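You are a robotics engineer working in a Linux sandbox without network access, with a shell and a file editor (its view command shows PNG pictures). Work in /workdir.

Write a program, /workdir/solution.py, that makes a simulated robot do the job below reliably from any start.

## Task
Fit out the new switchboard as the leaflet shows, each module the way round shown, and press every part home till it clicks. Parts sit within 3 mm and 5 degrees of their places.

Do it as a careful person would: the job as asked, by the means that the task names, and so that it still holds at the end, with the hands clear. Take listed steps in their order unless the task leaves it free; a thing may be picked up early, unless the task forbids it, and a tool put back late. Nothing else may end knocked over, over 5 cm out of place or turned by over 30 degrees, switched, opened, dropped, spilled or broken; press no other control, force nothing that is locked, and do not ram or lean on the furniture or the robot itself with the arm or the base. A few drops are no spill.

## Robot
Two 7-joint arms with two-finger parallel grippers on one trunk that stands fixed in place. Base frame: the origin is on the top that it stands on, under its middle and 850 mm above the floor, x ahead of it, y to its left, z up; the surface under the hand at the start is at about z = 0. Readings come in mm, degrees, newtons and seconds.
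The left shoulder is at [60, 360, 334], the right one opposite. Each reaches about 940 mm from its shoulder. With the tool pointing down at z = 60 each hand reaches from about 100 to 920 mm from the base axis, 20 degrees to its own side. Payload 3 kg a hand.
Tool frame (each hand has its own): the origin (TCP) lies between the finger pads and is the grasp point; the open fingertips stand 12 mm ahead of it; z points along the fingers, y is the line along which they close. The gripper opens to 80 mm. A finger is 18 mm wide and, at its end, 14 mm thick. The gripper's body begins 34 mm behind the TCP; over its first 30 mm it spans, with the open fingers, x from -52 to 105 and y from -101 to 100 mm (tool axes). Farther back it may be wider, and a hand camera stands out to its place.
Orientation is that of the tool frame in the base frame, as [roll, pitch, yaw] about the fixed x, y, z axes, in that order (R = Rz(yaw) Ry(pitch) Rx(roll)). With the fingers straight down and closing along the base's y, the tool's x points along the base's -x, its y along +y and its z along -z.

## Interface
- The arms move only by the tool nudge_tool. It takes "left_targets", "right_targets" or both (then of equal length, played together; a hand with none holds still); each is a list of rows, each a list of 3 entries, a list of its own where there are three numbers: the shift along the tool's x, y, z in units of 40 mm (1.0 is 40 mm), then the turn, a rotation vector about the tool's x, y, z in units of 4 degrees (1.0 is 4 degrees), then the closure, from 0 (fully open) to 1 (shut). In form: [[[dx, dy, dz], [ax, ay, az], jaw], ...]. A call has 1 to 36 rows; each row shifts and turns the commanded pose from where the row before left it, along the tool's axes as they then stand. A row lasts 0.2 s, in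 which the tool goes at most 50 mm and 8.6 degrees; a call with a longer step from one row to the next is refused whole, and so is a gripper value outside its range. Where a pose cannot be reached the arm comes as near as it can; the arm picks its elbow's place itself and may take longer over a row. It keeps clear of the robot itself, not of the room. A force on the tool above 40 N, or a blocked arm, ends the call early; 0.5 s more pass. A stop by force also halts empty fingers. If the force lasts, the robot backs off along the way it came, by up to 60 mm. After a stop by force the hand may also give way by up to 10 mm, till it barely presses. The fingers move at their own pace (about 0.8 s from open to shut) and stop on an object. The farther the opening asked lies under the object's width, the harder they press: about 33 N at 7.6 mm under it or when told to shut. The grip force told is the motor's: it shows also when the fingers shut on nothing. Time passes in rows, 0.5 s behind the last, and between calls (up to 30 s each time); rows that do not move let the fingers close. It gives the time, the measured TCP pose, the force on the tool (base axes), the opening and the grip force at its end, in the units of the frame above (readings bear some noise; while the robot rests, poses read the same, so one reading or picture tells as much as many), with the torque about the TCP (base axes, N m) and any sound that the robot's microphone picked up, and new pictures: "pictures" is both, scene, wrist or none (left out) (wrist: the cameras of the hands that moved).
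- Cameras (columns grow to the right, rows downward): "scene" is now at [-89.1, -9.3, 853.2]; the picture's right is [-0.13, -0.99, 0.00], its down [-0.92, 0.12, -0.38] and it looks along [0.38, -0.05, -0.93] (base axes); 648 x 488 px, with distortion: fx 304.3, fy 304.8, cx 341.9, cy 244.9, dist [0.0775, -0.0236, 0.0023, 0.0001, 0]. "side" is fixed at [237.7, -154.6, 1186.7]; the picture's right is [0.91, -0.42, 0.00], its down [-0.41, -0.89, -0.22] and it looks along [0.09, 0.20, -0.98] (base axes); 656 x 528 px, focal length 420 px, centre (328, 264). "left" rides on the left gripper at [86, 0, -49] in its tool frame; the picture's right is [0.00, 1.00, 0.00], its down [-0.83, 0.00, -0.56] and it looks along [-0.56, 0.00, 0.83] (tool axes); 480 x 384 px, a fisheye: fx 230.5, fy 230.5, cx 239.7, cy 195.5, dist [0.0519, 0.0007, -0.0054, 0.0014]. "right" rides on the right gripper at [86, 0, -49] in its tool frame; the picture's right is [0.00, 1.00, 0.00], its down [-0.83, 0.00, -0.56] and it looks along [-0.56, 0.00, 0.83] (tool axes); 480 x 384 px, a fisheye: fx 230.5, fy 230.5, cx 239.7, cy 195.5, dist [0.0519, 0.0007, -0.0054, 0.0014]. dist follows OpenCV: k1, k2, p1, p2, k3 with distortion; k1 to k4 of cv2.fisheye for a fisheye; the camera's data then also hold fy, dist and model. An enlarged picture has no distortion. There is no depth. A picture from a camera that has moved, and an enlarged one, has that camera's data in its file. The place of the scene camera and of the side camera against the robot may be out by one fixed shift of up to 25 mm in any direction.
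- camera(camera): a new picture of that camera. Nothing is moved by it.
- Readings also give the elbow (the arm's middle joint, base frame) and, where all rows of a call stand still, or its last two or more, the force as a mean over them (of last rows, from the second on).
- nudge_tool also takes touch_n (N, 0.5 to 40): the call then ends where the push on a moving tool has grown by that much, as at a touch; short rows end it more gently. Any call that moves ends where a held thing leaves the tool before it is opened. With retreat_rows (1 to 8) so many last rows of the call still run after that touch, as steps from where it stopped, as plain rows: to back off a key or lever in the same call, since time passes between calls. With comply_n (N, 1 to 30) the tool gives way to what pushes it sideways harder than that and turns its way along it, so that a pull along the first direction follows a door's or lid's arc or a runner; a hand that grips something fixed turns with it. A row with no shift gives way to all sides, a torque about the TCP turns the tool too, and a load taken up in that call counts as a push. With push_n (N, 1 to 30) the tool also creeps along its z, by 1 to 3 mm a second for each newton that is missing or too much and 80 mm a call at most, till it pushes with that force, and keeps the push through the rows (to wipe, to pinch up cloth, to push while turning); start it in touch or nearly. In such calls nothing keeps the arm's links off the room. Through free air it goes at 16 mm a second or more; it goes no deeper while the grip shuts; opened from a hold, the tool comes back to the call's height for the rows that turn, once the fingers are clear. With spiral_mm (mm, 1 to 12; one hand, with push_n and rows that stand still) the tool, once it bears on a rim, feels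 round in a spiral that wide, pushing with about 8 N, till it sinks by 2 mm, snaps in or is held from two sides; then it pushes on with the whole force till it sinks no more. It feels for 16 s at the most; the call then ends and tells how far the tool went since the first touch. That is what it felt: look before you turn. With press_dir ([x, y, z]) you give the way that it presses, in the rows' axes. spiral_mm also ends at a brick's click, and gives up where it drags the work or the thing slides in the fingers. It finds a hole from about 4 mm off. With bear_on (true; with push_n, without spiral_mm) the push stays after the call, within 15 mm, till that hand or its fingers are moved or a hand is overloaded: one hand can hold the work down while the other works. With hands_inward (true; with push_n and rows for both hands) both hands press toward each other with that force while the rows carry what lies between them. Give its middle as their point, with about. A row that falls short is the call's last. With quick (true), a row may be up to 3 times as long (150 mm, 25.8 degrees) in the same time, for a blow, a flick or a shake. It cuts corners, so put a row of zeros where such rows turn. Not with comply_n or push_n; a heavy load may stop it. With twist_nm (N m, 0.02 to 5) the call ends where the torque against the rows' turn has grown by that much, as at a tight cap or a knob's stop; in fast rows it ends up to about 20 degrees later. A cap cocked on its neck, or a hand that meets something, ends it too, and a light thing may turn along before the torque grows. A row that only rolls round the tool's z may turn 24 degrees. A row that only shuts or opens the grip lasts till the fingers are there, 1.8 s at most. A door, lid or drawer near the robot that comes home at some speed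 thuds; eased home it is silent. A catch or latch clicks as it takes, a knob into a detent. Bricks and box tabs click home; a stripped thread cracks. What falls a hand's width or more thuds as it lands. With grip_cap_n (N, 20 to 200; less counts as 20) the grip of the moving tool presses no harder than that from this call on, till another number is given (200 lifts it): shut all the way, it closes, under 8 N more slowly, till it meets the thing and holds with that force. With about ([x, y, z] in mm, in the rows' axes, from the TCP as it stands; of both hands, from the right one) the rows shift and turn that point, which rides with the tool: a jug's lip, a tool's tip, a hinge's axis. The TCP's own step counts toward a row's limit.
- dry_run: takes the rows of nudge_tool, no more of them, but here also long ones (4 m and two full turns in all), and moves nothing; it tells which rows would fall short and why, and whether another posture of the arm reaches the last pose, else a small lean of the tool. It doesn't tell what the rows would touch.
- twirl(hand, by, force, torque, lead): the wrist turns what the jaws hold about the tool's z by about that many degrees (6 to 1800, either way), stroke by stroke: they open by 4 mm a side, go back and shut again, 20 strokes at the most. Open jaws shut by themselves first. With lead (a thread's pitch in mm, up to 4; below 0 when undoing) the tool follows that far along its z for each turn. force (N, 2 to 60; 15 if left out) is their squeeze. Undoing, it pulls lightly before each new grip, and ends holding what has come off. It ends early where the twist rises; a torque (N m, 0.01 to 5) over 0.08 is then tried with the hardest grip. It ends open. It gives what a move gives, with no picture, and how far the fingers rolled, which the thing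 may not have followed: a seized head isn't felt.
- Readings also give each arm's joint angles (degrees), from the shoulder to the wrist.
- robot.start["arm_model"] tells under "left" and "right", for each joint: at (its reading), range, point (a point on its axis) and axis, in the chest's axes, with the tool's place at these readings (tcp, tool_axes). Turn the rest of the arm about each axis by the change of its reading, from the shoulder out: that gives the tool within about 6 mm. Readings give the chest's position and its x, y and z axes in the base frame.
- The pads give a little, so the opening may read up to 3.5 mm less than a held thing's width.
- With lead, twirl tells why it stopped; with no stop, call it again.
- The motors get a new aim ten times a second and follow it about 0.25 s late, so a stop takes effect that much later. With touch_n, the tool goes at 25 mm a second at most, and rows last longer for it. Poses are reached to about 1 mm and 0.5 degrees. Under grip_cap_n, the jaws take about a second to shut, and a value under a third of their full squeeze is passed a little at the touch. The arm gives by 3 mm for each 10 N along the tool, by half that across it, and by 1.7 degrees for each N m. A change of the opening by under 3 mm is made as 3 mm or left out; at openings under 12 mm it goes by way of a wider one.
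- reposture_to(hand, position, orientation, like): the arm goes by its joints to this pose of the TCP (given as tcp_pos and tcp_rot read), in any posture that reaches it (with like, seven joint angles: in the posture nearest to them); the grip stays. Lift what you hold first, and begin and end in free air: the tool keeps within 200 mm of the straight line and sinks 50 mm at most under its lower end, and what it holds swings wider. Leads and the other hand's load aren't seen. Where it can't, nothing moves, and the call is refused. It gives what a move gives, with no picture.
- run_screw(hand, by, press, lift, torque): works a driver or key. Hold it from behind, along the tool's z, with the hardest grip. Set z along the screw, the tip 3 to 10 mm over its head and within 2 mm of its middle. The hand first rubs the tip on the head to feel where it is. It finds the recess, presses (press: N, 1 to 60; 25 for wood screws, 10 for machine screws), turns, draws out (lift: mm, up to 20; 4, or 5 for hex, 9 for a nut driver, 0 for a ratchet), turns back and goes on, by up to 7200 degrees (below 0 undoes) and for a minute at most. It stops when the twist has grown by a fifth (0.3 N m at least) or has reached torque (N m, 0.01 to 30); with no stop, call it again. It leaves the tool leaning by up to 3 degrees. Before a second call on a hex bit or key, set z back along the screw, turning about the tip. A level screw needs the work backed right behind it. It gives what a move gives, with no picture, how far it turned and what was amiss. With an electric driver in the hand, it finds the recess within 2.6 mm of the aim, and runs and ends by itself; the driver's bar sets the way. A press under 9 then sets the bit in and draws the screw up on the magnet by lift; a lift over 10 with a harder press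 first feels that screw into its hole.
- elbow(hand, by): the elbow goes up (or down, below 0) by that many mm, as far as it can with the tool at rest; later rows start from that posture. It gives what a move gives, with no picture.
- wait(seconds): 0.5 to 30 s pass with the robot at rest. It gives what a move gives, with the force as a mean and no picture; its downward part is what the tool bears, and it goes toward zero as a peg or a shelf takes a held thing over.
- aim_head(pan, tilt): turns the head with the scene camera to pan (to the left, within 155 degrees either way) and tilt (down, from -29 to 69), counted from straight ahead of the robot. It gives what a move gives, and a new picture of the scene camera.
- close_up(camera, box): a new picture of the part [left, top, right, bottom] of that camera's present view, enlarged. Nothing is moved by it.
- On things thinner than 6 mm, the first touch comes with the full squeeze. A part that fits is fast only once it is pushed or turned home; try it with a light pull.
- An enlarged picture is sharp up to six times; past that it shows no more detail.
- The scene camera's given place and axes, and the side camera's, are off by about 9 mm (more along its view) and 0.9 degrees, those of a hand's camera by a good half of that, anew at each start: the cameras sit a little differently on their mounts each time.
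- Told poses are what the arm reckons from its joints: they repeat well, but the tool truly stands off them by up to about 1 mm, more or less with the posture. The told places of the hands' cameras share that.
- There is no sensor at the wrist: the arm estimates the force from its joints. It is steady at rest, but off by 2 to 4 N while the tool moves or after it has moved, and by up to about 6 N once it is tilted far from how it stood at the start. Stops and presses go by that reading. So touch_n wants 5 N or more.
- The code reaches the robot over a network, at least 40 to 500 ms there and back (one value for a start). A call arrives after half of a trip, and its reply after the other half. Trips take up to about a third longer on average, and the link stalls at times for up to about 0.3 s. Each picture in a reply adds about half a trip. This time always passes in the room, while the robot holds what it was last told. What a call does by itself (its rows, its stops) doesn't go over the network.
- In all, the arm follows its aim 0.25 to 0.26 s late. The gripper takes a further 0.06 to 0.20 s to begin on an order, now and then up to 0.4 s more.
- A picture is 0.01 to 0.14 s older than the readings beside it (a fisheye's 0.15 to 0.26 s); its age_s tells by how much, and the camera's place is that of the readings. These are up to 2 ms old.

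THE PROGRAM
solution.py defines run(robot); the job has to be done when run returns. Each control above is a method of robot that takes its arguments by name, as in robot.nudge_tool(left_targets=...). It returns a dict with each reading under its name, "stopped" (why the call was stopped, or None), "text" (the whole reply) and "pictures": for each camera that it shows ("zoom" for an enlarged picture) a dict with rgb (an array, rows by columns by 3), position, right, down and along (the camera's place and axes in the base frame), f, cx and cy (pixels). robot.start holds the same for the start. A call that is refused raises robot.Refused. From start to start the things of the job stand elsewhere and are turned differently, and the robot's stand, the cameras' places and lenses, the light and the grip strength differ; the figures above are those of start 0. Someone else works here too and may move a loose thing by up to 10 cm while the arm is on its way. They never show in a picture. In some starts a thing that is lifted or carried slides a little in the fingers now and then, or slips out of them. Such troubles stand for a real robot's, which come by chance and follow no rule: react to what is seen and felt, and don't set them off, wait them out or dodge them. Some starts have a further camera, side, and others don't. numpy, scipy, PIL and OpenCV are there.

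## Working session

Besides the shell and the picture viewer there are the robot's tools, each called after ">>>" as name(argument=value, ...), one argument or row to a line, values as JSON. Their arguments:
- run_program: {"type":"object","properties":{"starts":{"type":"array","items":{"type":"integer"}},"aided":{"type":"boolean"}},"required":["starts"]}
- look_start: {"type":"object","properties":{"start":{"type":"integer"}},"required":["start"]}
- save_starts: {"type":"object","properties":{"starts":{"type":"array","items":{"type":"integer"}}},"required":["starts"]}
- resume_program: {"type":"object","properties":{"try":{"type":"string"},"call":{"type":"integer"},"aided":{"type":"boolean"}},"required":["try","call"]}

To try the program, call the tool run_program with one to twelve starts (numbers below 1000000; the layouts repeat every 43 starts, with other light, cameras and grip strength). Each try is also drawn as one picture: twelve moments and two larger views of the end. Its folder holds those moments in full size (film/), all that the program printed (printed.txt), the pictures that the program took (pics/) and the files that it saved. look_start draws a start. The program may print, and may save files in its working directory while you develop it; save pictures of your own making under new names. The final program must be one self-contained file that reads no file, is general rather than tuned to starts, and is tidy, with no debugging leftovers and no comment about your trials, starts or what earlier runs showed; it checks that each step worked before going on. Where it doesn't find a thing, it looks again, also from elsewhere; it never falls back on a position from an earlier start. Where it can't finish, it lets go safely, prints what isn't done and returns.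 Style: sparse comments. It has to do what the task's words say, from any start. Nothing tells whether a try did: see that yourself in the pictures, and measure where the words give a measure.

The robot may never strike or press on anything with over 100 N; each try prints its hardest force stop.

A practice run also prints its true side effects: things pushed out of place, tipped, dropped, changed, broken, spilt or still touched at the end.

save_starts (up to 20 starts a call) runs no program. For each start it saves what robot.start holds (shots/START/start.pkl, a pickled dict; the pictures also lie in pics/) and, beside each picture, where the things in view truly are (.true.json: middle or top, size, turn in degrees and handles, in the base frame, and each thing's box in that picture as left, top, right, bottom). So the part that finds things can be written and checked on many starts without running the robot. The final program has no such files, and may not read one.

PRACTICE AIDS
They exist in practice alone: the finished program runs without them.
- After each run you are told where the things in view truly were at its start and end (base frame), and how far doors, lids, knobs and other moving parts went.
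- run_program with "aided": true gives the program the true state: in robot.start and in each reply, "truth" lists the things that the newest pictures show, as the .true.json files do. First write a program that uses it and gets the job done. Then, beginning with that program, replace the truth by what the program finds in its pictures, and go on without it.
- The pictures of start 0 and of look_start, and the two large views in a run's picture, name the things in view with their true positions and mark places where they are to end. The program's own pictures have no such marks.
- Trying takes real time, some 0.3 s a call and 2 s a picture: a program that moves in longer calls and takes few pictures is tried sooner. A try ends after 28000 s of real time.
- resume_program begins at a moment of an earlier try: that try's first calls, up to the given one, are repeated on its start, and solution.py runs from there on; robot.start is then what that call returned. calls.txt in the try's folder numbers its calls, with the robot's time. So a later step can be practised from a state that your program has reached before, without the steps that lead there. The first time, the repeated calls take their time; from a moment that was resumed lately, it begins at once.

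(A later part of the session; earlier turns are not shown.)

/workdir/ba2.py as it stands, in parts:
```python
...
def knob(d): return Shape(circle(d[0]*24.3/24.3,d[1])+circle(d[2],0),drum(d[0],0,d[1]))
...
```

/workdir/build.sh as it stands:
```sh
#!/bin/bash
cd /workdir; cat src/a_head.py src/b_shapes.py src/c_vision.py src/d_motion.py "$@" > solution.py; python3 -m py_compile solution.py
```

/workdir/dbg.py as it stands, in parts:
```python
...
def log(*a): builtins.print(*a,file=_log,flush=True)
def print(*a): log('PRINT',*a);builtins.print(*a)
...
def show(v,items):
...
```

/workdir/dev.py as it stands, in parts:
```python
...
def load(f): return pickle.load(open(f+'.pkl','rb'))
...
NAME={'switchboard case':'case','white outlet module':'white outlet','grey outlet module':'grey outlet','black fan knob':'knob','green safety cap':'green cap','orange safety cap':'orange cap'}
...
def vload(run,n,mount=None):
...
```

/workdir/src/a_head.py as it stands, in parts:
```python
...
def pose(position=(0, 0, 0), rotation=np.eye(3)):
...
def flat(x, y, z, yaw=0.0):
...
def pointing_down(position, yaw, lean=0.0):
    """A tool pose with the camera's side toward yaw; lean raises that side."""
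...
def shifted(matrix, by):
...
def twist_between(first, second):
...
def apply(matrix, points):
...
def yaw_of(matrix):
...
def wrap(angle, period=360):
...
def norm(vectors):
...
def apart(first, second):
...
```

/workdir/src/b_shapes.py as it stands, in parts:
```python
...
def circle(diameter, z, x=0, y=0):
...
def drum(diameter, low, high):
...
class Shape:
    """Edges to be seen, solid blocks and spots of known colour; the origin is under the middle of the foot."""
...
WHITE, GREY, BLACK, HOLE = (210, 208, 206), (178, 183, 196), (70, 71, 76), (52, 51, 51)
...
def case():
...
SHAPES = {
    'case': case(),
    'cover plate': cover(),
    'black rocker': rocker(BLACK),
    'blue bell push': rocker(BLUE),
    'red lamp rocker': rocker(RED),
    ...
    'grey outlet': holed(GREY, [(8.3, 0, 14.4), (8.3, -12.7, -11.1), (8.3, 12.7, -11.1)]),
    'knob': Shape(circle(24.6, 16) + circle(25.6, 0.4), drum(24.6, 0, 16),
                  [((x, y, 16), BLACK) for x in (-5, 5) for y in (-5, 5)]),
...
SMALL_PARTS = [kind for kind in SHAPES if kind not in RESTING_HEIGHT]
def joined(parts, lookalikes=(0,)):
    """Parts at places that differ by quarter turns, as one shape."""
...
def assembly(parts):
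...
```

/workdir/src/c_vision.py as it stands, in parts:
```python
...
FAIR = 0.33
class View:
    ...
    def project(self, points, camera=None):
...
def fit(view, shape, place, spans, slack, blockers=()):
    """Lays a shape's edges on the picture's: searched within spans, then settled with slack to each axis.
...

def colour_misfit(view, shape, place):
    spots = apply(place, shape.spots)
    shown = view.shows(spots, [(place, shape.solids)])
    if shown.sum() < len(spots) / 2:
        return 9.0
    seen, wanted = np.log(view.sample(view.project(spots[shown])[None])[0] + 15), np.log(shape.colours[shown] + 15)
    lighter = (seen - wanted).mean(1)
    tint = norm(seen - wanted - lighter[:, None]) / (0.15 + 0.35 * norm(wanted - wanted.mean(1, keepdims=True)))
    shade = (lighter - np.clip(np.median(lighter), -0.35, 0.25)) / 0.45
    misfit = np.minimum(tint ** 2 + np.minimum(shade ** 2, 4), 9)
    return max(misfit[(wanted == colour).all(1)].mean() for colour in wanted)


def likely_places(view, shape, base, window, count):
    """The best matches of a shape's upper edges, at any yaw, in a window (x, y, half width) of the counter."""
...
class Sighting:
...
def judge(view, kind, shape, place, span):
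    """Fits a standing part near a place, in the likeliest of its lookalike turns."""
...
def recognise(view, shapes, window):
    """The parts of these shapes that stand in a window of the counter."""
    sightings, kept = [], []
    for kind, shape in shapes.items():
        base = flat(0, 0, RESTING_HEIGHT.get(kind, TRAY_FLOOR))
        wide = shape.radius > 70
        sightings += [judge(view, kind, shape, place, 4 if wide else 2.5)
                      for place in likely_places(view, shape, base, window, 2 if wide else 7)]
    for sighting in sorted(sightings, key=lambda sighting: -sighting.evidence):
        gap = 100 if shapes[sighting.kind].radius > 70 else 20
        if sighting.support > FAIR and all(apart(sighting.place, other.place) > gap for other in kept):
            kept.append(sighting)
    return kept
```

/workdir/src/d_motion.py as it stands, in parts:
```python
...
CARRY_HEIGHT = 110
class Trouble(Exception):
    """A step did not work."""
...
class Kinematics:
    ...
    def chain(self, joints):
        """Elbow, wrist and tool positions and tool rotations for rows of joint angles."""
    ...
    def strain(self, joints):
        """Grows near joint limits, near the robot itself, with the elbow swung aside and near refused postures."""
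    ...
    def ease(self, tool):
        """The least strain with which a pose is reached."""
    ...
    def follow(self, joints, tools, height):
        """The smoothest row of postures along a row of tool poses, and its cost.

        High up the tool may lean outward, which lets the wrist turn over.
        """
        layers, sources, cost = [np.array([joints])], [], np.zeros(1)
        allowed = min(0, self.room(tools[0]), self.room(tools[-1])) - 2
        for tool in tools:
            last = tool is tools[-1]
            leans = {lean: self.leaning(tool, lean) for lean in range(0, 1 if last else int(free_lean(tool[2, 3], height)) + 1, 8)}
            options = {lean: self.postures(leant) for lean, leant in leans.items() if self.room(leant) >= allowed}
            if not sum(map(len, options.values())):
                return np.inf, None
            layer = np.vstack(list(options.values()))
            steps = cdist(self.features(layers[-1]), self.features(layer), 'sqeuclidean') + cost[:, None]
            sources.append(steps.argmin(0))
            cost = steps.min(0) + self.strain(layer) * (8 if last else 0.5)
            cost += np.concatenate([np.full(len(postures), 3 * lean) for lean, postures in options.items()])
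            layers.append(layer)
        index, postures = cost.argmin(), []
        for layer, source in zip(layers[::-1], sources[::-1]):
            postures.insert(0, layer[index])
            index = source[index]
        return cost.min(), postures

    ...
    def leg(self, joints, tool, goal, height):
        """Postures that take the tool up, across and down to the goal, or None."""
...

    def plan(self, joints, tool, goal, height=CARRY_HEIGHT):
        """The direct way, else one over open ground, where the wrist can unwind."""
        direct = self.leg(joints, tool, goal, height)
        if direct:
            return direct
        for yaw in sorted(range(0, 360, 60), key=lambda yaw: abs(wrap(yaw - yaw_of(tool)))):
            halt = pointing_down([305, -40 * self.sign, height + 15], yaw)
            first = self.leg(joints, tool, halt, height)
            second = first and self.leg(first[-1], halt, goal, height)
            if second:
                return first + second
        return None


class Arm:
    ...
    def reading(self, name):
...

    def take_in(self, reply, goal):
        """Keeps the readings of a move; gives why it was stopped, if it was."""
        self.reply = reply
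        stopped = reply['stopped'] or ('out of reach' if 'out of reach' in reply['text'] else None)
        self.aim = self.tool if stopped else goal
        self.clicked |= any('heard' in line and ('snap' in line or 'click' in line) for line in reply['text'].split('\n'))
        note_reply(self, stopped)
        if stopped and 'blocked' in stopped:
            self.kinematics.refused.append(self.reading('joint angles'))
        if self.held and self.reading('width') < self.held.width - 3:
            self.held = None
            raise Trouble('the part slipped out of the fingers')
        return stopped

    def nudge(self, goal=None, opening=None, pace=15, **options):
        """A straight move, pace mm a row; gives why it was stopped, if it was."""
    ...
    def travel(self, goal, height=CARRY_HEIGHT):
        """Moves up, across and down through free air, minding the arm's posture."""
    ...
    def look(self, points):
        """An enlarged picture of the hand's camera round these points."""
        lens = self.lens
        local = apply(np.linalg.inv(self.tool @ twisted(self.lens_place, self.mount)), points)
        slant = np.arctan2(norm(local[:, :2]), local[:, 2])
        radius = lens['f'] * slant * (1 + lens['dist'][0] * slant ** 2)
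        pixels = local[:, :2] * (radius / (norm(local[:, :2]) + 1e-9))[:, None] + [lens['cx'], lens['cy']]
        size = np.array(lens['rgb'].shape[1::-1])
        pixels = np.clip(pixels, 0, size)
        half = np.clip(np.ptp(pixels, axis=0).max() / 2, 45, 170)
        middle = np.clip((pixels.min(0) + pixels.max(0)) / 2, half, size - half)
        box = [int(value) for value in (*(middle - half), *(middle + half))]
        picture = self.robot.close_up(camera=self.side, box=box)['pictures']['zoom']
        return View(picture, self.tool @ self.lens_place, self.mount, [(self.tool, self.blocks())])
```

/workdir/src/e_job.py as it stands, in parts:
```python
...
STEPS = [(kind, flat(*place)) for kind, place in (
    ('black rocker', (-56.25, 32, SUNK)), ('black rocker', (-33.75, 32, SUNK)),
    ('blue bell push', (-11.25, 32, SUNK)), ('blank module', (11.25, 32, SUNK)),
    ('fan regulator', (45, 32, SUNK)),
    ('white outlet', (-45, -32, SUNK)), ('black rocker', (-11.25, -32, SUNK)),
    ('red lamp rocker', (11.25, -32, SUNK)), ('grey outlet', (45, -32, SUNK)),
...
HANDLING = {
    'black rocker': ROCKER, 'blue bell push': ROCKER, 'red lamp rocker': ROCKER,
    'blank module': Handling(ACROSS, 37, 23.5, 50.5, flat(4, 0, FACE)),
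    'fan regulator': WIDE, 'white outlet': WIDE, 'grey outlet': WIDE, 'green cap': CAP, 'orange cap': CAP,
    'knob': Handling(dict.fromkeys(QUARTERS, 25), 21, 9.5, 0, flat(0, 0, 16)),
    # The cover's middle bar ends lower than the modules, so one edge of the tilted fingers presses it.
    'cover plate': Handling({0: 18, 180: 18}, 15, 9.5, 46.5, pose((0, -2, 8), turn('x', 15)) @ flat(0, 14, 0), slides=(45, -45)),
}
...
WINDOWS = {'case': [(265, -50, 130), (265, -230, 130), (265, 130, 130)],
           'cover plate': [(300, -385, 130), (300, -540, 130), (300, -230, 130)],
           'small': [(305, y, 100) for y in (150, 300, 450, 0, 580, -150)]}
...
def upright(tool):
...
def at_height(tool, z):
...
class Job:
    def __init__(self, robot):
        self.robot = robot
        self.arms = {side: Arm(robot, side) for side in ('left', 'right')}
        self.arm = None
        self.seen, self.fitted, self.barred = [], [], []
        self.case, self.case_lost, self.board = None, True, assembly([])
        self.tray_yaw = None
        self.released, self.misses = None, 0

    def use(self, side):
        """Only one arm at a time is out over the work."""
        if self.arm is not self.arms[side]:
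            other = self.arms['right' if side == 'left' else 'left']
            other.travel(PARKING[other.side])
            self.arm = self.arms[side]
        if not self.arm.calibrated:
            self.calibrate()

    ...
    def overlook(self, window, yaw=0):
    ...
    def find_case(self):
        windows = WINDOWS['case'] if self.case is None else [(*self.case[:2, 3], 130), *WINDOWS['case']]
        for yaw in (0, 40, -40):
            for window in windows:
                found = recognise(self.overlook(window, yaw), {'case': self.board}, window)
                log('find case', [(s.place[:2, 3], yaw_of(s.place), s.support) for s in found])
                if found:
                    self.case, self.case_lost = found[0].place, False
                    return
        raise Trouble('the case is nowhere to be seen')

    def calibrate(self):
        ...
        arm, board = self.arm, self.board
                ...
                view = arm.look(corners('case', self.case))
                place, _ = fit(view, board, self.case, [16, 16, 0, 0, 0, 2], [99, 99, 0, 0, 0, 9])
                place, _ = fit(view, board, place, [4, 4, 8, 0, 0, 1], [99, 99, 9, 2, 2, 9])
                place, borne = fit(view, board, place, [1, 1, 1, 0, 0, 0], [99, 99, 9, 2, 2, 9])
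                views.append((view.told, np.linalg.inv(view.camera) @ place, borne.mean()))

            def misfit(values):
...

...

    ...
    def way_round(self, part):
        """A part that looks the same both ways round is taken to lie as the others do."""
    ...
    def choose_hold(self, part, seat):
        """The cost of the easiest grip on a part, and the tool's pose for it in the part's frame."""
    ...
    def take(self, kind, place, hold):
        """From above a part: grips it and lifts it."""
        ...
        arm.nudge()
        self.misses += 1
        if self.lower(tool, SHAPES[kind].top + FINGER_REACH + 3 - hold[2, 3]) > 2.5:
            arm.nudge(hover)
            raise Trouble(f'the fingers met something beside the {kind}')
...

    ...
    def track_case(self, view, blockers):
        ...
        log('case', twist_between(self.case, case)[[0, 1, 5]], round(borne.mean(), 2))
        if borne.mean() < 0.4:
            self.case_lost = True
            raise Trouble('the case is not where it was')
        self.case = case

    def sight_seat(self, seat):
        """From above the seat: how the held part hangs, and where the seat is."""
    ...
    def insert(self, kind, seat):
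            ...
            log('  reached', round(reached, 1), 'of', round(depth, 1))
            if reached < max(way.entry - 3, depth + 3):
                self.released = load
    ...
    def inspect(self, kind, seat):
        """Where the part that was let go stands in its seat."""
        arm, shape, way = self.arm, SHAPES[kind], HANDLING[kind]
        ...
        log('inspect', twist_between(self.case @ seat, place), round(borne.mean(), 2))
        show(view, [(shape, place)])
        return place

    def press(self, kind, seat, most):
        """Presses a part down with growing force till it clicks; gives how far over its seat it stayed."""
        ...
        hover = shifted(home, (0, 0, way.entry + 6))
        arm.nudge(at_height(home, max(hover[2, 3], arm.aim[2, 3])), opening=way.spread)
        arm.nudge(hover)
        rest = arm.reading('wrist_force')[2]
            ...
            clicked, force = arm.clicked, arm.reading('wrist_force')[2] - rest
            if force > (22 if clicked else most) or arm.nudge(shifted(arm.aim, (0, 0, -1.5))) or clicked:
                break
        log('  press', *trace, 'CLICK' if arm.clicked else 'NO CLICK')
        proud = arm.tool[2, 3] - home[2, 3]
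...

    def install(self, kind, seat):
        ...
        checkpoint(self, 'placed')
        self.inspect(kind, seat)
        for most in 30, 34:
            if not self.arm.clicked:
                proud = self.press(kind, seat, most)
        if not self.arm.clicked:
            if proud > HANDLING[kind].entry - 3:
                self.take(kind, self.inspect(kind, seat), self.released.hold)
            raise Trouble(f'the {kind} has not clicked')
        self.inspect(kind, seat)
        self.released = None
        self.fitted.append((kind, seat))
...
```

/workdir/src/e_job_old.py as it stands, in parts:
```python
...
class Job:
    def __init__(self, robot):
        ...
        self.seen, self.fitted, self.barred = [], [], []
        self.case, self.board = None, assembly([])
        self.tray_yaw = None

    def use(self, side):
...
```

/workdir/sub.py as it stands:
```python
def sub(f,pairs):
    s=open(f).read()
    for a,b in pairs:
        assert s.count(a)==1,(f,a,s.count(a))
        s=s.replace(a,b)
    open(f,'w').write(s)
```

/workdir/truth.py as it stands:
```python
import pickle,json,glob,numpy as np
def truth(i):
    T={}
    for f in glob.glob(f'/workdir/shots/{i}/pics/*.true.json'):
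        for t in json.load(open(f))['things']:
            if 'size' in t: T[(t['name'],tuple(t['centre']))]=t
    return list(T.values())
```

```bash
cd /workdir; cat > t21.py <<'E'
from dev import *
ims=[]
for r,k in (('023_start4',57),('023_start11',58),('023_start5',53),('023_start12',60)):
    v=vload(r,k);tool=v.blockers[0][0];c=v.project(apply(tool,(0,0,12)))
    g=np.clip((v.image/255)**0.6*255,0,255).astype(np.uint8)
    ims.append(cv2.resize(cv2.getRectSubPix(g[:,:,::-1].copy(),(200,200),tuple(map(float,c))),(480,480),interpolation=cv2.INTER_CUBIC))
for r,k in (('023_start4',57),('023_start11',58),('023_start5',53),('023_start12',60)):
    v=vload(r,k);tool=v.blockers[0][0];c=v.project(apply(tool,(0,0,12)))
    g=cv2.imread('runs/%s/v%03d.jpg'%(r,k))
    ims.append(cv2.resize(cv2.getRectSubPix(g,(200,200),tuple(map(float,c))),(480,480),interpolation=cv2.INTER_CUBIC))
cv2.imwrite('v/a.png',np.vstack([np.hstack(ims[:4]),np.hstack(ims[4:])]))
E
python3 t21.py
```

```text
(no output)
```

View /workdir/v/a.png

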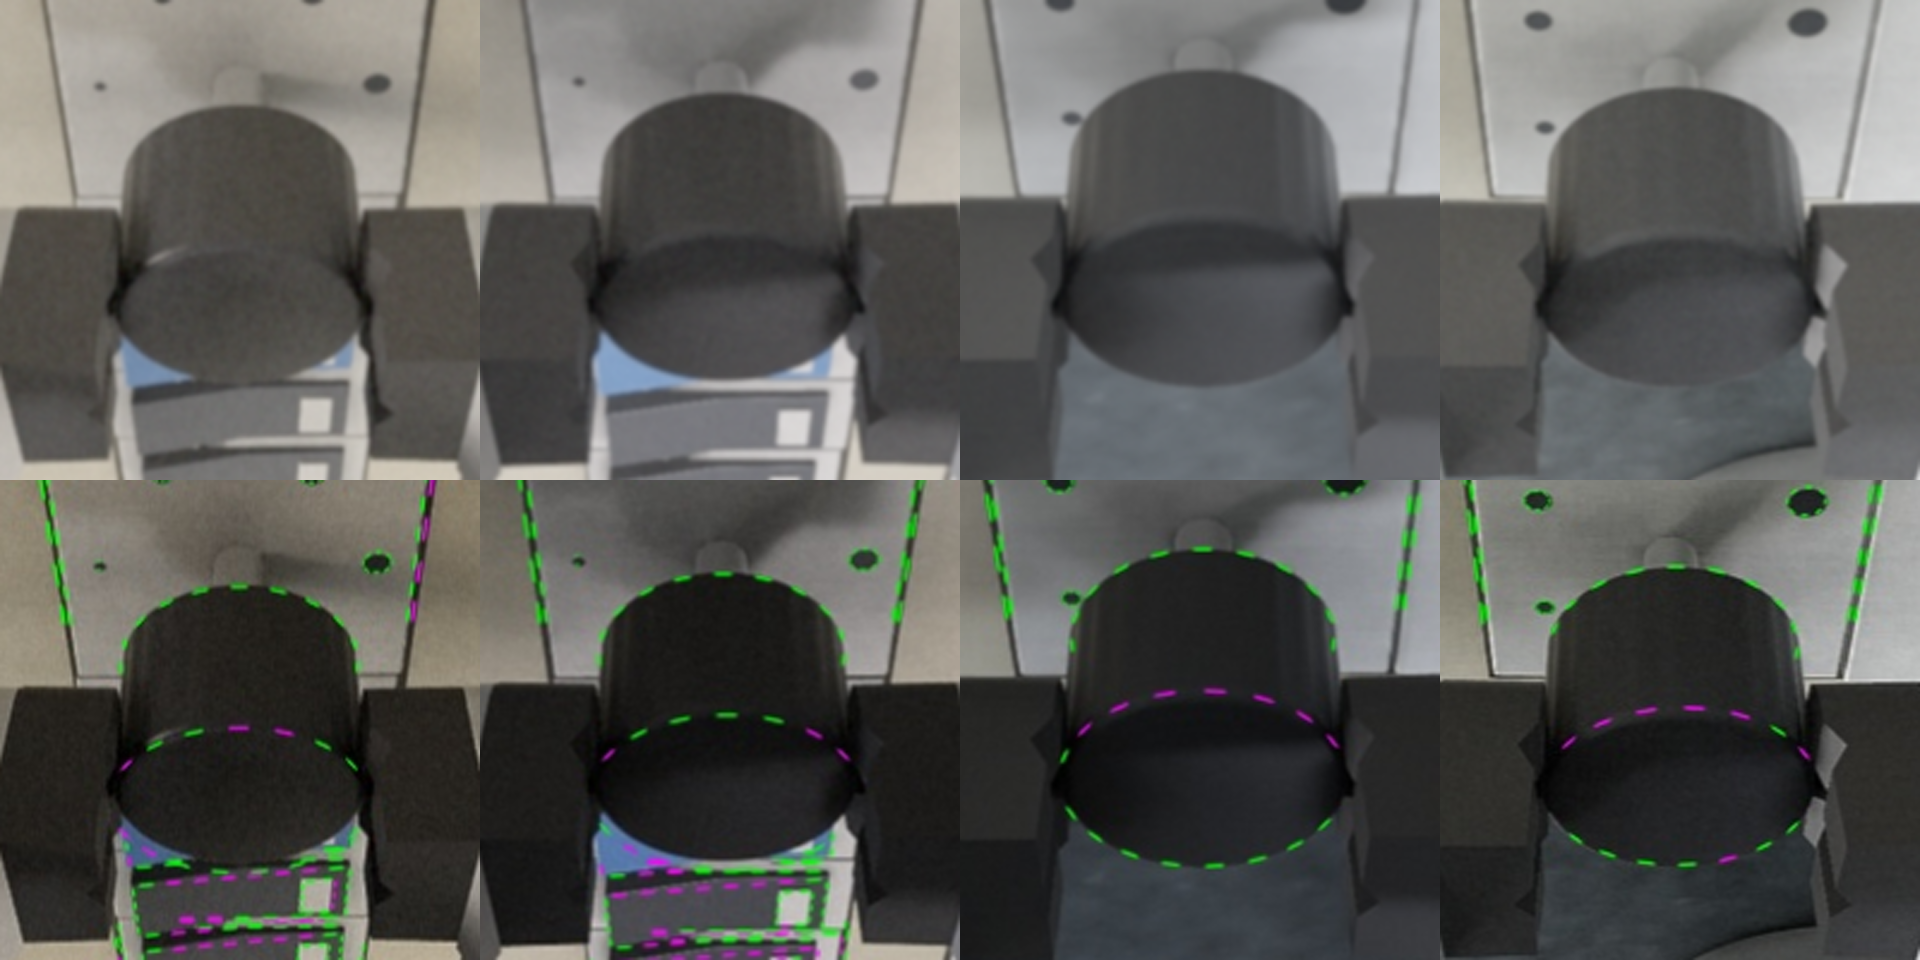

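```bash
cd /workdir; cat > t22.py <<'E'
from dev import *
exec(open('src/d_motion.py').read());exec(open('src/e_job.py').read())
import re
V=[]
for r in sorted(glob.glob('runs/02[13]_*')):
    L=open(r+'/log.txt').read();m=re.search(r'===== knob(.*?)===== green',L,re.S)
    if m:
        k=re.findall(r'\[v(\d+)\] held',m[1])
        if k and r[5:8]=='023': V.append(vload(r[5:],int(k[0])))
def trial(name,edges):
    SHAPES['knob']=Shape(edges,drum(22,0,16),[((0,0,16),BLACK)]);o=[]
    sh=joined([('knob',np.linalg.inv(pointing_down((0,0,21),0)))])
    for v in V:
        tool=v.blockers[0][0];T,b=fit(v,sh,tool,[3,1,6,0,0,0],[2,.7,3,.4,.4,.5]);t=twist_between(tool,T);o.append((t[0],t[2],b.mean()))
    o=np.array(o);print(name,'x',o[:,0].round(1),'z',o[:,1].round(1),'sup %.2f'%o[:,2].mean())
for d in (22,22.6,23.2,23.8,24.6):
  for z in (15,15.5,16):
    for f in (25.6,26): trial((d,z,f),circle(d,z)+circle(f,.2))
E
python3 t22.py
```

```text
(22, 15, 25.6) x [2.9 2.5 2.  2.5 3.4 3.3] z [-3.7 -3.6 -2.3 -4.2 -3.5 -3.6] sup 0.72
(22, 15, 26) x [2.7 1.9 2.7 2.2 0.6 3. ] z [-3.7 -3.2 -3.2 -4.1 -0.8 -3.4] sup 0.67
(22, 15.5, 25.6) x [2.7 1.8 1.8 1.6 2.8 2.3] z [-3.4 -2.7 -2.2 -3.3 -2.9 -2.5] sup 0.69
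(22, 15.5, 26) x [2.3 0.8 1.3 0.9 2.2 1.9] z [-3.3 -2.1 -2.  -2.9 -2.5 -2.3] sup 0.64
(22, 16, 25.6) x [1.7 0.9 1.1 0.6 1.9 1.3] z [-2.5 -1.8 -1.5 -2.4 -1.9 -1.6] sup 0.64
(22, 16, 26) x [ 1.2  0.5  0.5 -0.3  1.4  0.8] z [-2.3 -1.5 -1.2 -1.8 -1.6 -1.3] sup 0.61
(22.6, 15, 25.6) x [2.8 2.4 1.6 1.6 3.  3. ] z [-3.7 -3.5 -2.1 -3.5 -3.3 -3.4] sup 0.78
(22.6, 15, 26) x [2.4 1.9 1.1 1.5 2.6 2.6] z [-3.5 -3.3 -1.8 -3.6 -3.  -3.1] sup 0.76
(22.6, 15.5, 25.6) x [2.3 1.4 1.4 0.7 2.5 1.8] z [-3.  -2.4 -1.7 -2.7 -2.5 -2.2] sup 0.79
(22.6, 15.5, 26) x [1.8 0.6 0.8 0.4 1.7 1.3] z [-2.8 -1.9 -1.4 -2.6 -1.9 -1.9] sup 0.74
(22.6, 16, 25.6) x [1.5 0.4 1.3 0.2 1.6 0.9] z [-2.2 -1.3 -1.6 -2.  -1.4 -1.2] sup 0.73
(22.6, 16, 26) x [ 1.  -0.   0.8 -0.5  1.1  0.4] z [-1.9 -1.1 -1.4 -1.7 -1.1 -1. ] sup 0.68
(23.2, 15, 25.6) x [2.6 2.2 1.8 2.2 2.7 2.2] z [-3.6 -3.5 -2.3 -4.1 -3.  -2.7] sup 0.74
(23.2, 15, 26) x [2.2 1.4 1.3 0.9 2.2 2. ] z [-3.4 -2.9 -2.1 -3.1 -2.7 -2.7] sup 0.76
(23.2, 15.5, 25.6) x [1.7 0.9 0.9 0.2 1.8 1.6] z [-2.6 -2.1 -1.4 -2.2 -1.9 -2. ] sup 0.81
(23.2, 15.5, 26) x [ 1.  -0.   0.4 -0.3  1.   0.9] z [-2.1 -1.5 -1.1 -2.  -1.4 -1.6] sup 0.80
(23.2, 16, 25.6) x [ 0.9 -0.2  0.  -0.5  1.   0.4] z [-1.6 -0.9 -0.4 -1.5 -0.9 -0.9] sup 0.80
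(23.2, 16, 26) x [ 0.4 -0.6 -0.6 -1.3  0.5 -0.1] z [-1.4 -0.7 -0.1 -1.  -0.6 -0.6] sup 0.79
(23.8, 15, 25.6) x [2.  1.3 1.4 4.4 2.1 2. ] z [-3.1 -2.5 -2.  -6.1 -2.4 -2.2] sup 0.68
(23.8, 15, 26) x [1.6 0.8 0.9 0.4 1.3 1.3] z [-2.9 -2.4 -1.7 -2.7 -1.9 -1.9] sup 0.70
(23.8, 15.5, 25.6) x [ 1.2  0.7  0.4 -0.2  1.4  0.9] z [-2.2 -1.9 -1.  -1.9 -1.5 -1.4] sup 0.74
(23.8, 15.5, 26) x [ 0.3 -0.3 -0.1 -0.7  0.4  0.4] z [-1.7 -1.3 -0.8 -1.6 -0.8 -1.2] sup 0.76
(23.8, 16, 25.6) x [ 0.2 -0.6 -0.7  0.6  0.4 -0.2] z [-1.2 -0.6  0.1 -2.5 -0.4 -0.4] sup 0.76
(23.8, 16, 26) x [-0.3 -1.3 -1.1 -1.8 -0.1 -0.7] z [-0.9 -0.2  0.3 -0.6 -0.1 -0.2] sup 0.80
(24.6, 15, 25.6) x [1.7 0.7 1.  0.3 1.7 1.4] z [-2.6 -1.9 -1.5 -2.2 -1.8 -1.8] sup 0.70
(24.6, 15, 26) x [ 0.8  0.2  0.4 -0.4  1.1  0.9] z [-2.1 -1.6 -1.1 -1.9 -1.4 -1.6] sup 0.67
(24.6, 15.5, 25.6) x [ 0.7 -0.1  1.1 -0.7  1.   0.5] z [-1.6 -1.  -1.7 -1.3 -0.8 -0.9] sup 0.69
(24.6, 15.5, 26) x [ 0.1 -0.7 -0.7 -1.2  0.2 -0.1] z [-1.3 -0.6 -0.2 -1.  -0.4 -0.6] sup 0.68
(24.6, 16, 25.6) x [ 1.6 -1.1  0.4  0.2 -0.1 -0.4] z [-2.6  0.  -0.9 -2.3  0.1  0. ] sup 0.68
(24.6, 16, 26) x [ 1.1 -1.7 -0.4 -0.5 -0.7 -1.3] z [-2.3  0.2 -0.5 -1.9  0.4  0.4] sup 0.68
```

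```bash
cd /workdir; cat > ed1.py <<'E'
from sub import sub
sub('src/b_shapes.py',[("Shape(circle(24.6, 16) + circle(25.6, 0.4), drum(24.6, 0, 16),","Shape(circle(23.5, 16) + circle(25.8, 0.2), drum(23.5, 0, 16),")])
sub('src/c_vision.py',[('''def colour_misfit(''','''def fit_freely(view, shape, place, span):
    """Fits a large thing at any distance near its place, as a camera that sits off its mount shows it."""
    ray, fits = place[:3, 3] - view.camera[:3, 3], []
    for farther in range(-21, 22, 7):
        fitted = shifted(place, farther * ray / norm(ray))
        for spans in [span, span, 0, 0, 0, 2], [3, 3, 4, 0, 0, 1], [1, 1, 1, 0, 0, 0]:
            fitted, borne = fit(view, shape, fitted, spans, [99, 99, 9, 2, 2, 9])
        fits.append((fitted, borne.mean()))
    return max(fits, key=lambda fitted: fitted[1])


def colour_misfit('''),
('''        wide = shape.radius > 70
        sightings += [judge(view, kind, shape, place, 4 if wide else 2.5)
                      for place in likely_places(view, shape, base, window, 2 if wide else 7)]''',
'''        wide = shape.radius > 70
        sightings += [judge(view, kind, shape, place, 4 if wide else 2.5)
                      for place in likely_places(view, shape, base, window, 2 if wide else 7)]'''),
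])
sub('src/d_motion.py',[
("(8 if last else 0.5)","(20 if last else 0.5)"),
('''    def plan(self, joints, tool, goal, height=CARRY_HEIGHT):
        """The direct way, else one over open ground, where the wrist can unwind."""
        direct = self.leg(joints, tool, goal, height)
        if direct:
            return direct
        for yaw''','''    def ways(self, joints, tool, goal, height):
        """The direct way, then ways over open ground, where the wrist can unwind."""
        yield self.leg(joints, tool, goal, height)
        for yaw'''),
('''            if second:
                return first + second
        return None
''','''            yield second and first + second

    def plan(self, joints, tool, goal, height):
        """The first way that ends in an easy posture, else the one that ends easiest."""
        found, easy = [], self.ease(goal) + 100
        for postures in filter(None, self.ways(joints, tool, goal, height)):
            found.append((self.strain(postures[-1][None])[0], postures))
            if found[-1][0] < easy:
                break
        return min(found, key=lambda way: way[0])[1] if found else None
'''),
])
E
python3 ed1.py; cat t_plan.py | head -50
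```

```text
from dev import *
from truth import truth
exec(open('src/d_motion.py').read())
D=pointing_down;import os;ALL=int(os.environ.get('ALL',0))
SL={'blue bell push':(-11.25,32),'blank module':(11.25,32),'fan regulator':(45,32),'white outlet module':(-45,-32),'red lamp rocker':(11.25,-32),'grey outlet module':(45,-32),'black rocker':(-56.25,32),'black fan knob':(45,32),'green safety cap':(-45,-32),'orange safety cap':(45,-32)}
for s in map(int,sys.argv[1:]):
    st=pickle.load(open(f'shots/{s}/start.pkl','rb'));T=truth(s);out=[];t0=time.time()
    K=Kinematics(st,'left');q=np.array(st['left_joint angles'])
    def go(g,hang=110):
        global q
        p,R=K.chain(q)[2:];r=K.plan(q,pose(p[0],R[0]),g,hang)
        out.append(str(len(r)) if r else 'FAIL%s%d'%(g[:3,3].round(),yaw_of(g)))
        if r: q=r[-1]
    c=[t for t in T if t['name']=='switchboard case'][0];C=flat(*c['centre'][:2],0,c['yaw'])
    for y in (420,220,20): go(D([350,y,220],0))
    for t in T*ALL:
        if t['name'] in SL:
            x,y,_=t['centre'];off=90 if x<350 else -90
            if 270<x<350: off=min((0,90,180,270),key=lambda o:K.ease(D([x,y,41],t['yaw']+o))+K.ease(D([x,y,70],t['yaw']+o)))
            go(D([x,y,66],t['yaw']+off));go(D(apply(C,[*SL[t['name']],85]),c['yaw']+off))
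    K=Kinematics(st,'right');q=np.array(st['right_joint angles']);out.append('|')
    go(D([280,-620,400],135));go(D([350,-400,220],0));go(D([*c['centre'][:2],150],c['yaw']))
    t=[t for t in T if t['name']=='cover plate'][0];x,y,_=t['centre'];x=max(x,266)
    go(D([x,y,60],t['yaw']));go(D([*c['centre'][:2],80],c['yaw']),150)
    print(s,'%.0fs'%(time.time()-t0),*out)
```

```bash
cd /workdir; cat > ed2.py <<'E'
from sub import sub
sub('src/d_motion.py',[
('''    def take_in(self, reply, goal):''','''    def listen(self, reply):
        self.clicked |= any('heard' in line and ('snap' in line or 'click' in line) for line in reply['text'].split('\\n'))
        return reply

    def take_in(self, reply, goal):'''),
('''        self.reply = reply
''','''        self.reply = self.listen(reply)
'''),
('''        self.clicked |= any('heard' in line and ('snap' in line or 'click' in line) for line in reply['text'].split('\\n'))
        note_reply''','''        note_reply'''),
("self.robot.close_up(camera=self.side, box=box)['pictures']['zoom']","self.listen(self.robot.close_up(camera=self.side, box=box))['pictures']['zoom']"),
])
sub('src/e_job.py',[
("15, 9.5, 46.5, pose","15, 9.5, 46, pose"),
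('''                found = recognise(self.overlook(window, yaw), {'case': self.board}, window)
                log('find case', [(s.place[:2, 3], yaw_of(s.place), s.support) for s in found])
                if found:
                    self.case, self.case_lost = found[0].place, False
                    return
''','''                view = self.overlook(window, yaw)
                fits = [fit_freely(view, self.board, place @ flat(0, 0, 0, angle), 6)
                        for place in likely_places(view, self.board, np.eye(4), window, 2) for angle in (0, 180)]
                fits = [(support - 0.06 * colour_misfit(view, self.board, place), place) for place, support in fits]
                log('find case', [(p[:3, 3], round(yaw_of(p)), round(s, 2)) for s, p in fits])
                support, place = max(fits, key=lambda fitted: fitted[0], default=(0, None))
                if support > FAIR:
                    along = view.camera[:3, 2]
                    self.case, self.case_lost = flat(*place[:3, 3] - along * place[2, 3] / along[2], yaw_of(place)), False
                    return
'''),
('''                place, _ = fit(view, board, self.case, [16, 16, 0, 0, 0, 2], [99, 99, 0, 0, 0, 9])
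                place, _ = fit(view, board, place, [4, 4, 8, 0, 0, 1], [99, 99, 9, 2, 2, 9])
                place, borne = fit(view, board, place, [1, 1, 1, 0, 0, 0], [99, 99, 9, 2, 2, 9])
                views.append((view.told, np.linalg.inv(view.camera) @ place, borne.mean()))
''','''                place, support = fit_freely(view, board, self.case, 20)
                views.append((view.told, np.linalg.inv(view.camera) @ place, support))
'''),
('''        self.misses += 1
''','''        self.misses += 1
        self.barred.append(tool)
'''),
('''        self.released, self.misses = None, 0
        slide''','''        self.released, self.misses, self.barred = None, 0, []
        slide'''),
("max(way.entry - 3, depth + 3)","max(way.entry - 3, depth + 1.2)"),
('''        """Where the part that was let go stands in its seat."""''','''        """Looks whether the part that was let go stands in its seat, and the case in its place."""'''),
('''        show(view, [(shape, place)])
        return place
''','''        show(view, [(shape, place)])
        self.track_case(view, [(place, shape.solids)])
        return borne.mean() > FAIR
'''),
('''        arm.nudge(at_height(home, max(hover[2, 3], arm.aim[2, 3])), opening=way.spread)
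''','''        above = at_height(home, max(hover[2, 3], arm.aim[2, 3]))
        if arm.nudge(above, opening=way.spread):
            arm.travel(upright(above))
'''),
('''            if force > (22 if clicked else most) or arm.nudge(shifted(arm.aim, (0, 0, -1.5))) or clicked:
                break
''','''            if force > (22 if clicked else most) or arm.tool[2, 3] < home[2, 3] - 3:
                break
            if arm.nudge(shifted(arm.aim, (0, 0, -1.5))) or clicked:
                break
'''),
('''        self.inspect(kind, seat)
        for most in 30, 34:
            if not self.arm.clicked:
                proud = self.press(kind, seat, most)
        if not self.arm.clicked:
            if proud > HANDLING[kind].entry - 3:
                self.take(kind, self.inspect(kind, seat), self.released.hold)
            raise Trouble(f'the {kind} has not clicked')
        self.inspect(kind, seat)
''','''        seen = self.inspect(kind, seat)
        proud = self.press(kind, seat, 32 if seen else 8)
        if proud < -2.5:
            self.released = None
            raise Trouble(f'the {kind} is not in its seat')
        if not self.arm.clicked:
            proud = self.press(kind, seat, 36)
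        if proud > HANDLING[kind].entry - 3:
            self.take(kind, self.case @ seat @ flat(0, 0, proud), self.released.hold)
        if proud > 2.5 or not self.arm.clicked:
            raise Trouble(f'the {kind} has not clicked home')
'''),
])
E
python3 ed2.py; cat > t23.py <<'E'
from dev import *
from truth import truth
for f in ('d_motion','e_job'): exec(open(f'src/{f}.py').read())
def log(*a): pass
class R:
    def __init__(s,i): s.start=pickle.load(open(f'shots/{i}/start.pkl','rb'))
for s in map(int,sys.argv[1:]):
    job=Job(R(s));T=[(NAME.get(t['name'],t['name']),flat(*t['centre'][:2],t['foot_top_z'][0],t['yaw'])) for t in truth(s)];out=[];t0=time.time()
    job.case=[p for k,p in T if k=='case'][0];job.seen=[Sighting(k,p,1,1) for k,p in T if k in SHAPES and k!='case']
    job.tray_yaw=yaw_of([p for k,p in T if k=='black rocker'][0]);Q={a:job.arms[a].reading('joint angles') for a in job.arms}
    def go(g,h=110):
        a=job.arm;K=a.kinematics;q=Q[a.side];p,Rr=K.chain(q)[2:];r=K.plan(q,pose(p[0],Rr[0]),g,h)
        if r:
            Q[a.side]=r[-1];x=K.strain(r[-1][None])[0];out.append('%d'%len(r)+('(%.0f/%.0f)'%(x,K.ease(g)) if x>150 else ''));a.aim=g
        else: out.append('FAIL%s%d'%(g[:3,3].round(),yaw_of(g)))
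    job.arm=job.arms['left'];go(pointing_down((345,450,220),0))
    for kind,seat in STEPS:
        job.arm=job.arms['right' if kind=='cover plate' else 'left']
        if kind=='cover plate': go(pointing_down((345,-385,220),0))
        o=[(*job.choose_hold(p,seat),p) for p in job.seen if p.kind==kind]
        if not o: out.append('none');continue
        c,hold,part=min(o,key=lambda o:o[0]);job.seen.remove(part)
        go(at_height(job.way_round(part)@hold,70));go(at_height(job.case@seat@hold,92 if kind in SMALL_PARTS else 75),110 if kind in SMALL_PARTS else 150)
    print(s,'%.0fs'%(time.time()-t0),*out,flush=True)
E
(python3 t23.py 0 2 4 6 8 10 > o1.txt &  python3 t23.py 1 3 5 7 9 11 > o2.txt; wait); cat o1.txt o2.txt
```

```text
0 70s 4(234/234) 9 9 11 11 7 7 13 10 7 7 5(243/96) 4 11 10 10 11 14 9 4(317/317) 9 20 5 6 7(163/111) 6 4 5
2 51s 3(233/233) 15 11 11 10 7 8 8 10 9 8 6 4(166/166) 13 11 11 10 11 11 4(317/317) 9 9 5(207/111) 5 6 7(167/166) 4 7
4 36s 3(234/234) 11 7 5 8 13 7 8 7 5 6 11 7 10 7 7 7 8 7 4(317/317) 10 9 6 6 6(184/106) 7 6 6
6 24s 4(234/234) 10 8 9 9(221/221) 8 8 8 11(324/283) 8 7 7 6 9 14 10 10 9 7 4(318/318) 10 10 5 5 7 7 4 4
8 31s 4(234/234) 10 8 11 9 7 8 16 8 7 8 6 7 9 10 8 8 9 8 4(317/317) 8 7 6 6 6(154/113) 7 6 6
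10 20s 4(235/235) 11 10 10 11(232/153) 10 6 8 7(276/190) 6 7 6 7 10 6(196/125) 8 8(198/158) 6 10 4(319/319) 11 10 5(191/105) 5 8 6 4 4
1 35s 4(234/234) 11 10 6 9(186/161) 5 7 8 7 7 7 9 5 7 8 8 8 7 8 4(318/317) 12 9 5(181/107) 4 5(189/106) 7(210/112) 6 5
3 29s 4(235/234) 10 8 8 7 4 11 13 7 4 6 6 6 9 8 8 7 7 7 4(319/318) 10 9 5 6 6(154/113) 6 6 6
5 27s 4(234/234) 11 11 10 8 9 7 8 11 9 7 5 6 9 8 9 8 9 8 4(319/317) 9 9 6 6 6(202/103) 6 5 5
7 34s 3(234/234) 10 8 11 11 9 7 9 8(285/201) 7 7 7(296/76) 4 11 8(186/99) 8 8(182/132) 6 7(158/134) 4(318/318) 10 10 5 6 8 6 4 4
9 24s 4(233/233) 12 9 9 8 8 8 9 8 7 7 5 7 8 9 9 9 9 7 4(316/316) 11 9 5 5 5 5 5 5
11 39s 4(234/234) 12 8 7 7 7 7 8 8 7 7 10(284/73) 9 8 9 15 8 8 8 4(317/317) 11 6 6(163/111) 5 6(161/112) 7 6 7(173/173)
```

```bash
cd /workdir; grep -c fit_freely src/*.py; cat > t24.py <<'E'
from dev import *
from truth import truth
for f in ('d_motion','e_job'): exec(open(f'src/{f}.py').read())
B=assembly([])
for r,ks in (('023_start10',(1,2,3,4,7)),('023_start11',(1,)),('023_start12',(1,)),('023_start13',(1,)),('023_start6',(1,)),('023_start7',(1,))):
  c=[t for t in truth(int(r.split('start')[1])) if t['name']=='switchboard case'][0]
  for k in ks:
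    t0=time.time();view=vload(r,k);window=WINDOWS['case'][(k-1)%3]
    fits=[fit_freely(view,B,p@flat(0,0,0,a),6) for p in likely_places(view,B,np.eye(4),window,2) for a in (0,180)]
    fits=[(s-0.06*colour_misfit(view,B,p),p) for p,s in fits]
    s,p=max(fits,key=lambda f:f[0]);al=view.camera[:3,2]
    print(r,k,[round(float(f[0]),2) for f in fits],(p[:3,3]-al*p[2,3]/al[2]-c['centre'])[:2].round(1),round(wrap(yaw_of(p)-c['yaw']),1),'%.1fs'%(time.time()-t0))
E
python3 t24.py
```

```text
src/a_head.py:0
src/b_shapes.py:0
src/c_vision.py:1
src/d_motion.py:0
src/e_job.py:2
src/e_job_old.py:0
023_start10 1 [0.75, 0.46, 0.24, 0.21] [1.3 4.2] -0.8 1.0s
023_start10 2 [0.21, 0.22, 0.22, 0.23] [  34.5 -366.4] -49.0 1.0s
023_start10 3 [0.83, 0.52, 0.01, 0.02] [-0.4  3.6] -0.8 1.0s
023_start10 4 [0.78, 0.48, 0.28, 0.25] [-0.6  4.5] -0.8 1.0s
023_start10 7 [0.75, 0.47, 0.25, 0.21] [2.4 2. ] -0.8 1.0s
023_start11 1 [0.7, 0.44, 0.22, 0.21] [ 1.  -2.4] -0.1 0.9s
023_start12 1 [0.71, 0.41, 0.24, 0.23] [ 5.5 -4.4] -0.4 1.0s
023_start13 1 [0.75, 0.44, 0.26, 0.24] [1.3 4.7] -0.0 1.0s
023_start6 1 [0.75, 0.47, 0.27, 0.25] [-0.3  1.4] 0.1 1.0s
023_start7 1 [0.71, 0.44, 0.24, 0.22] [-4.6 -3.2] 0.3 1.0s
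```

```bash
cd /workdir; cat > t25.py <<'E'
from dev import *
for f in ('d_motion','e_job'): exec(open(f'src/{f}.py').read())
import re
rng=np.random.default_rng(0);TR=[];FA=[]
for r in sorted(glob.glob('runs/023_start*')):
    L=open(r+'/log.txt').read()
    for c in re.findall(r'-- placed t \S+ call (\d+)',L):
        d,arms,side=pickle.load(open(f'{r}/state{c}.pk','rb'))
        ks=re.findall(r'\[v(\d+)\] held',L.split('call %s\n'%c)[0])
        if not ks: continue
        v=vload(r[5:],int(ks[-1]));B=assembly(d['fitted']);ld=d['released'][1]
        sh=joined([(ld['kind'],np.linalg.inv(ld['hold']))]);bl=[(v.blockers[0][0]@ld['slide'],sh.solids)]
        f=lambda C:fit(v,B,C,[5,5,0,0,0,1.5],[3,3,0,0,0,1],bl)
        t=f(d['case'])[1].mean();TR.append(t)
        for i in range(8):
            a=rng.uniform(0,6.28);m=rng.uniform(15,100);C=d['case']@flat(m*np.cos(a),m*np.sin(a),0,rng.uniform(-3,3)*(i%2));FA.append((f(C)[1].mean(),t,m,len(d['fitted'])))
FA=np.array(FA);print('true',np.percentile(TR,[0,5,50]).round(2),'false',np.percentile(FA[:,0],[50,90,99,100]).round(2),len(FA));print(FA[np.argsort(-FA[:,0])[:8]])
E
python3 t25.py
```

```text
true [0.5  0.58 0.71] false [0.19 0.35 0.53 0.77] 640
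[[ 0.77  0.8  58.93  0.  ]
 [ 0.73  0.78 17.6   0.  ]
 [ 0.59  0.81 64.72  0.  ]
 [ 0.57  0.81 69.29  0.  ]
 [ 0.56  0.81 24.65  0.  ]
 [ 0.56  0.85 26.33  6.  ]
 [ 0.54  0.69 18.04  3.  ]
 [ 0.53  0.67 69.63  9.  ]]
```

```bash
cd /workdir; cat runs/02[13]_*/log.txt | grep -E "^case" | python3 -c "
import sys,re,numpy as np
A=np.array([[float(x) for x in re.findall(r'-?\d+\.?\d*',l)] for l in sys.stdin]);d=np.hypot(A[:,0],A[:,1])
print(len(A),np.percentile(d,[50,80,90,95,99,100]).round(2),np.percentile(abs(A[:,2]),[50,90,99,100]).round(2));print(np.sort(d)[-20:].round(1))"
```

```text
140 [0.55 0.92 1.13 1.3  1.54 2.18] [0.11 0.33 0.86 0.95]
[1.  1.1 1.1 1.1 1.1 1.1 1.1 1.2 1.2 1.2 1.3 1.3 1.3 1.3 1.4 1.4 1.5 1.5
 1.6 2.2]
```

```bash
cd /workdir; cat > ed3.py <<'E'
from sub import sub
sub('src/e_job.py',[
('''        self.case, self.case_lost, self.board = None, True, assembly([])
''','''        self.case, self.board = None, assembly([])
        self.case_lost, self.case_rough = True, True
'''),
('''            self.arm = self.arms[side]
''','''            self.arm, self.case_rough = self.arms[side], True
'''),
('''                    self.case, self.case_lost = flat(*place[:3, 3] - along * place[2, 3] / along[2], yaw_of(place)), False
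''','''                    self.case = flat(*place[:3, 3] - along * place[2, 3] / along[2], yaw_of(place))
                    self.case_lost, self.case_rough = False, True
'''),
('''        if borne.mean() < 0.4:
''','''        # The slots repeat, so a case that has been moved may still seem to fit a little way off.
        if borne.mean() < 0.4 or not self.case_rough and apart(case, self.case) > 2.5:
'''),
('''        self.case = case

''','''        self.case, self.case_rough = case, False

'''),
])
E
python3 ed3.py; ./build.sh src/e_job.py dbg.py
```

```text
(no output)
```

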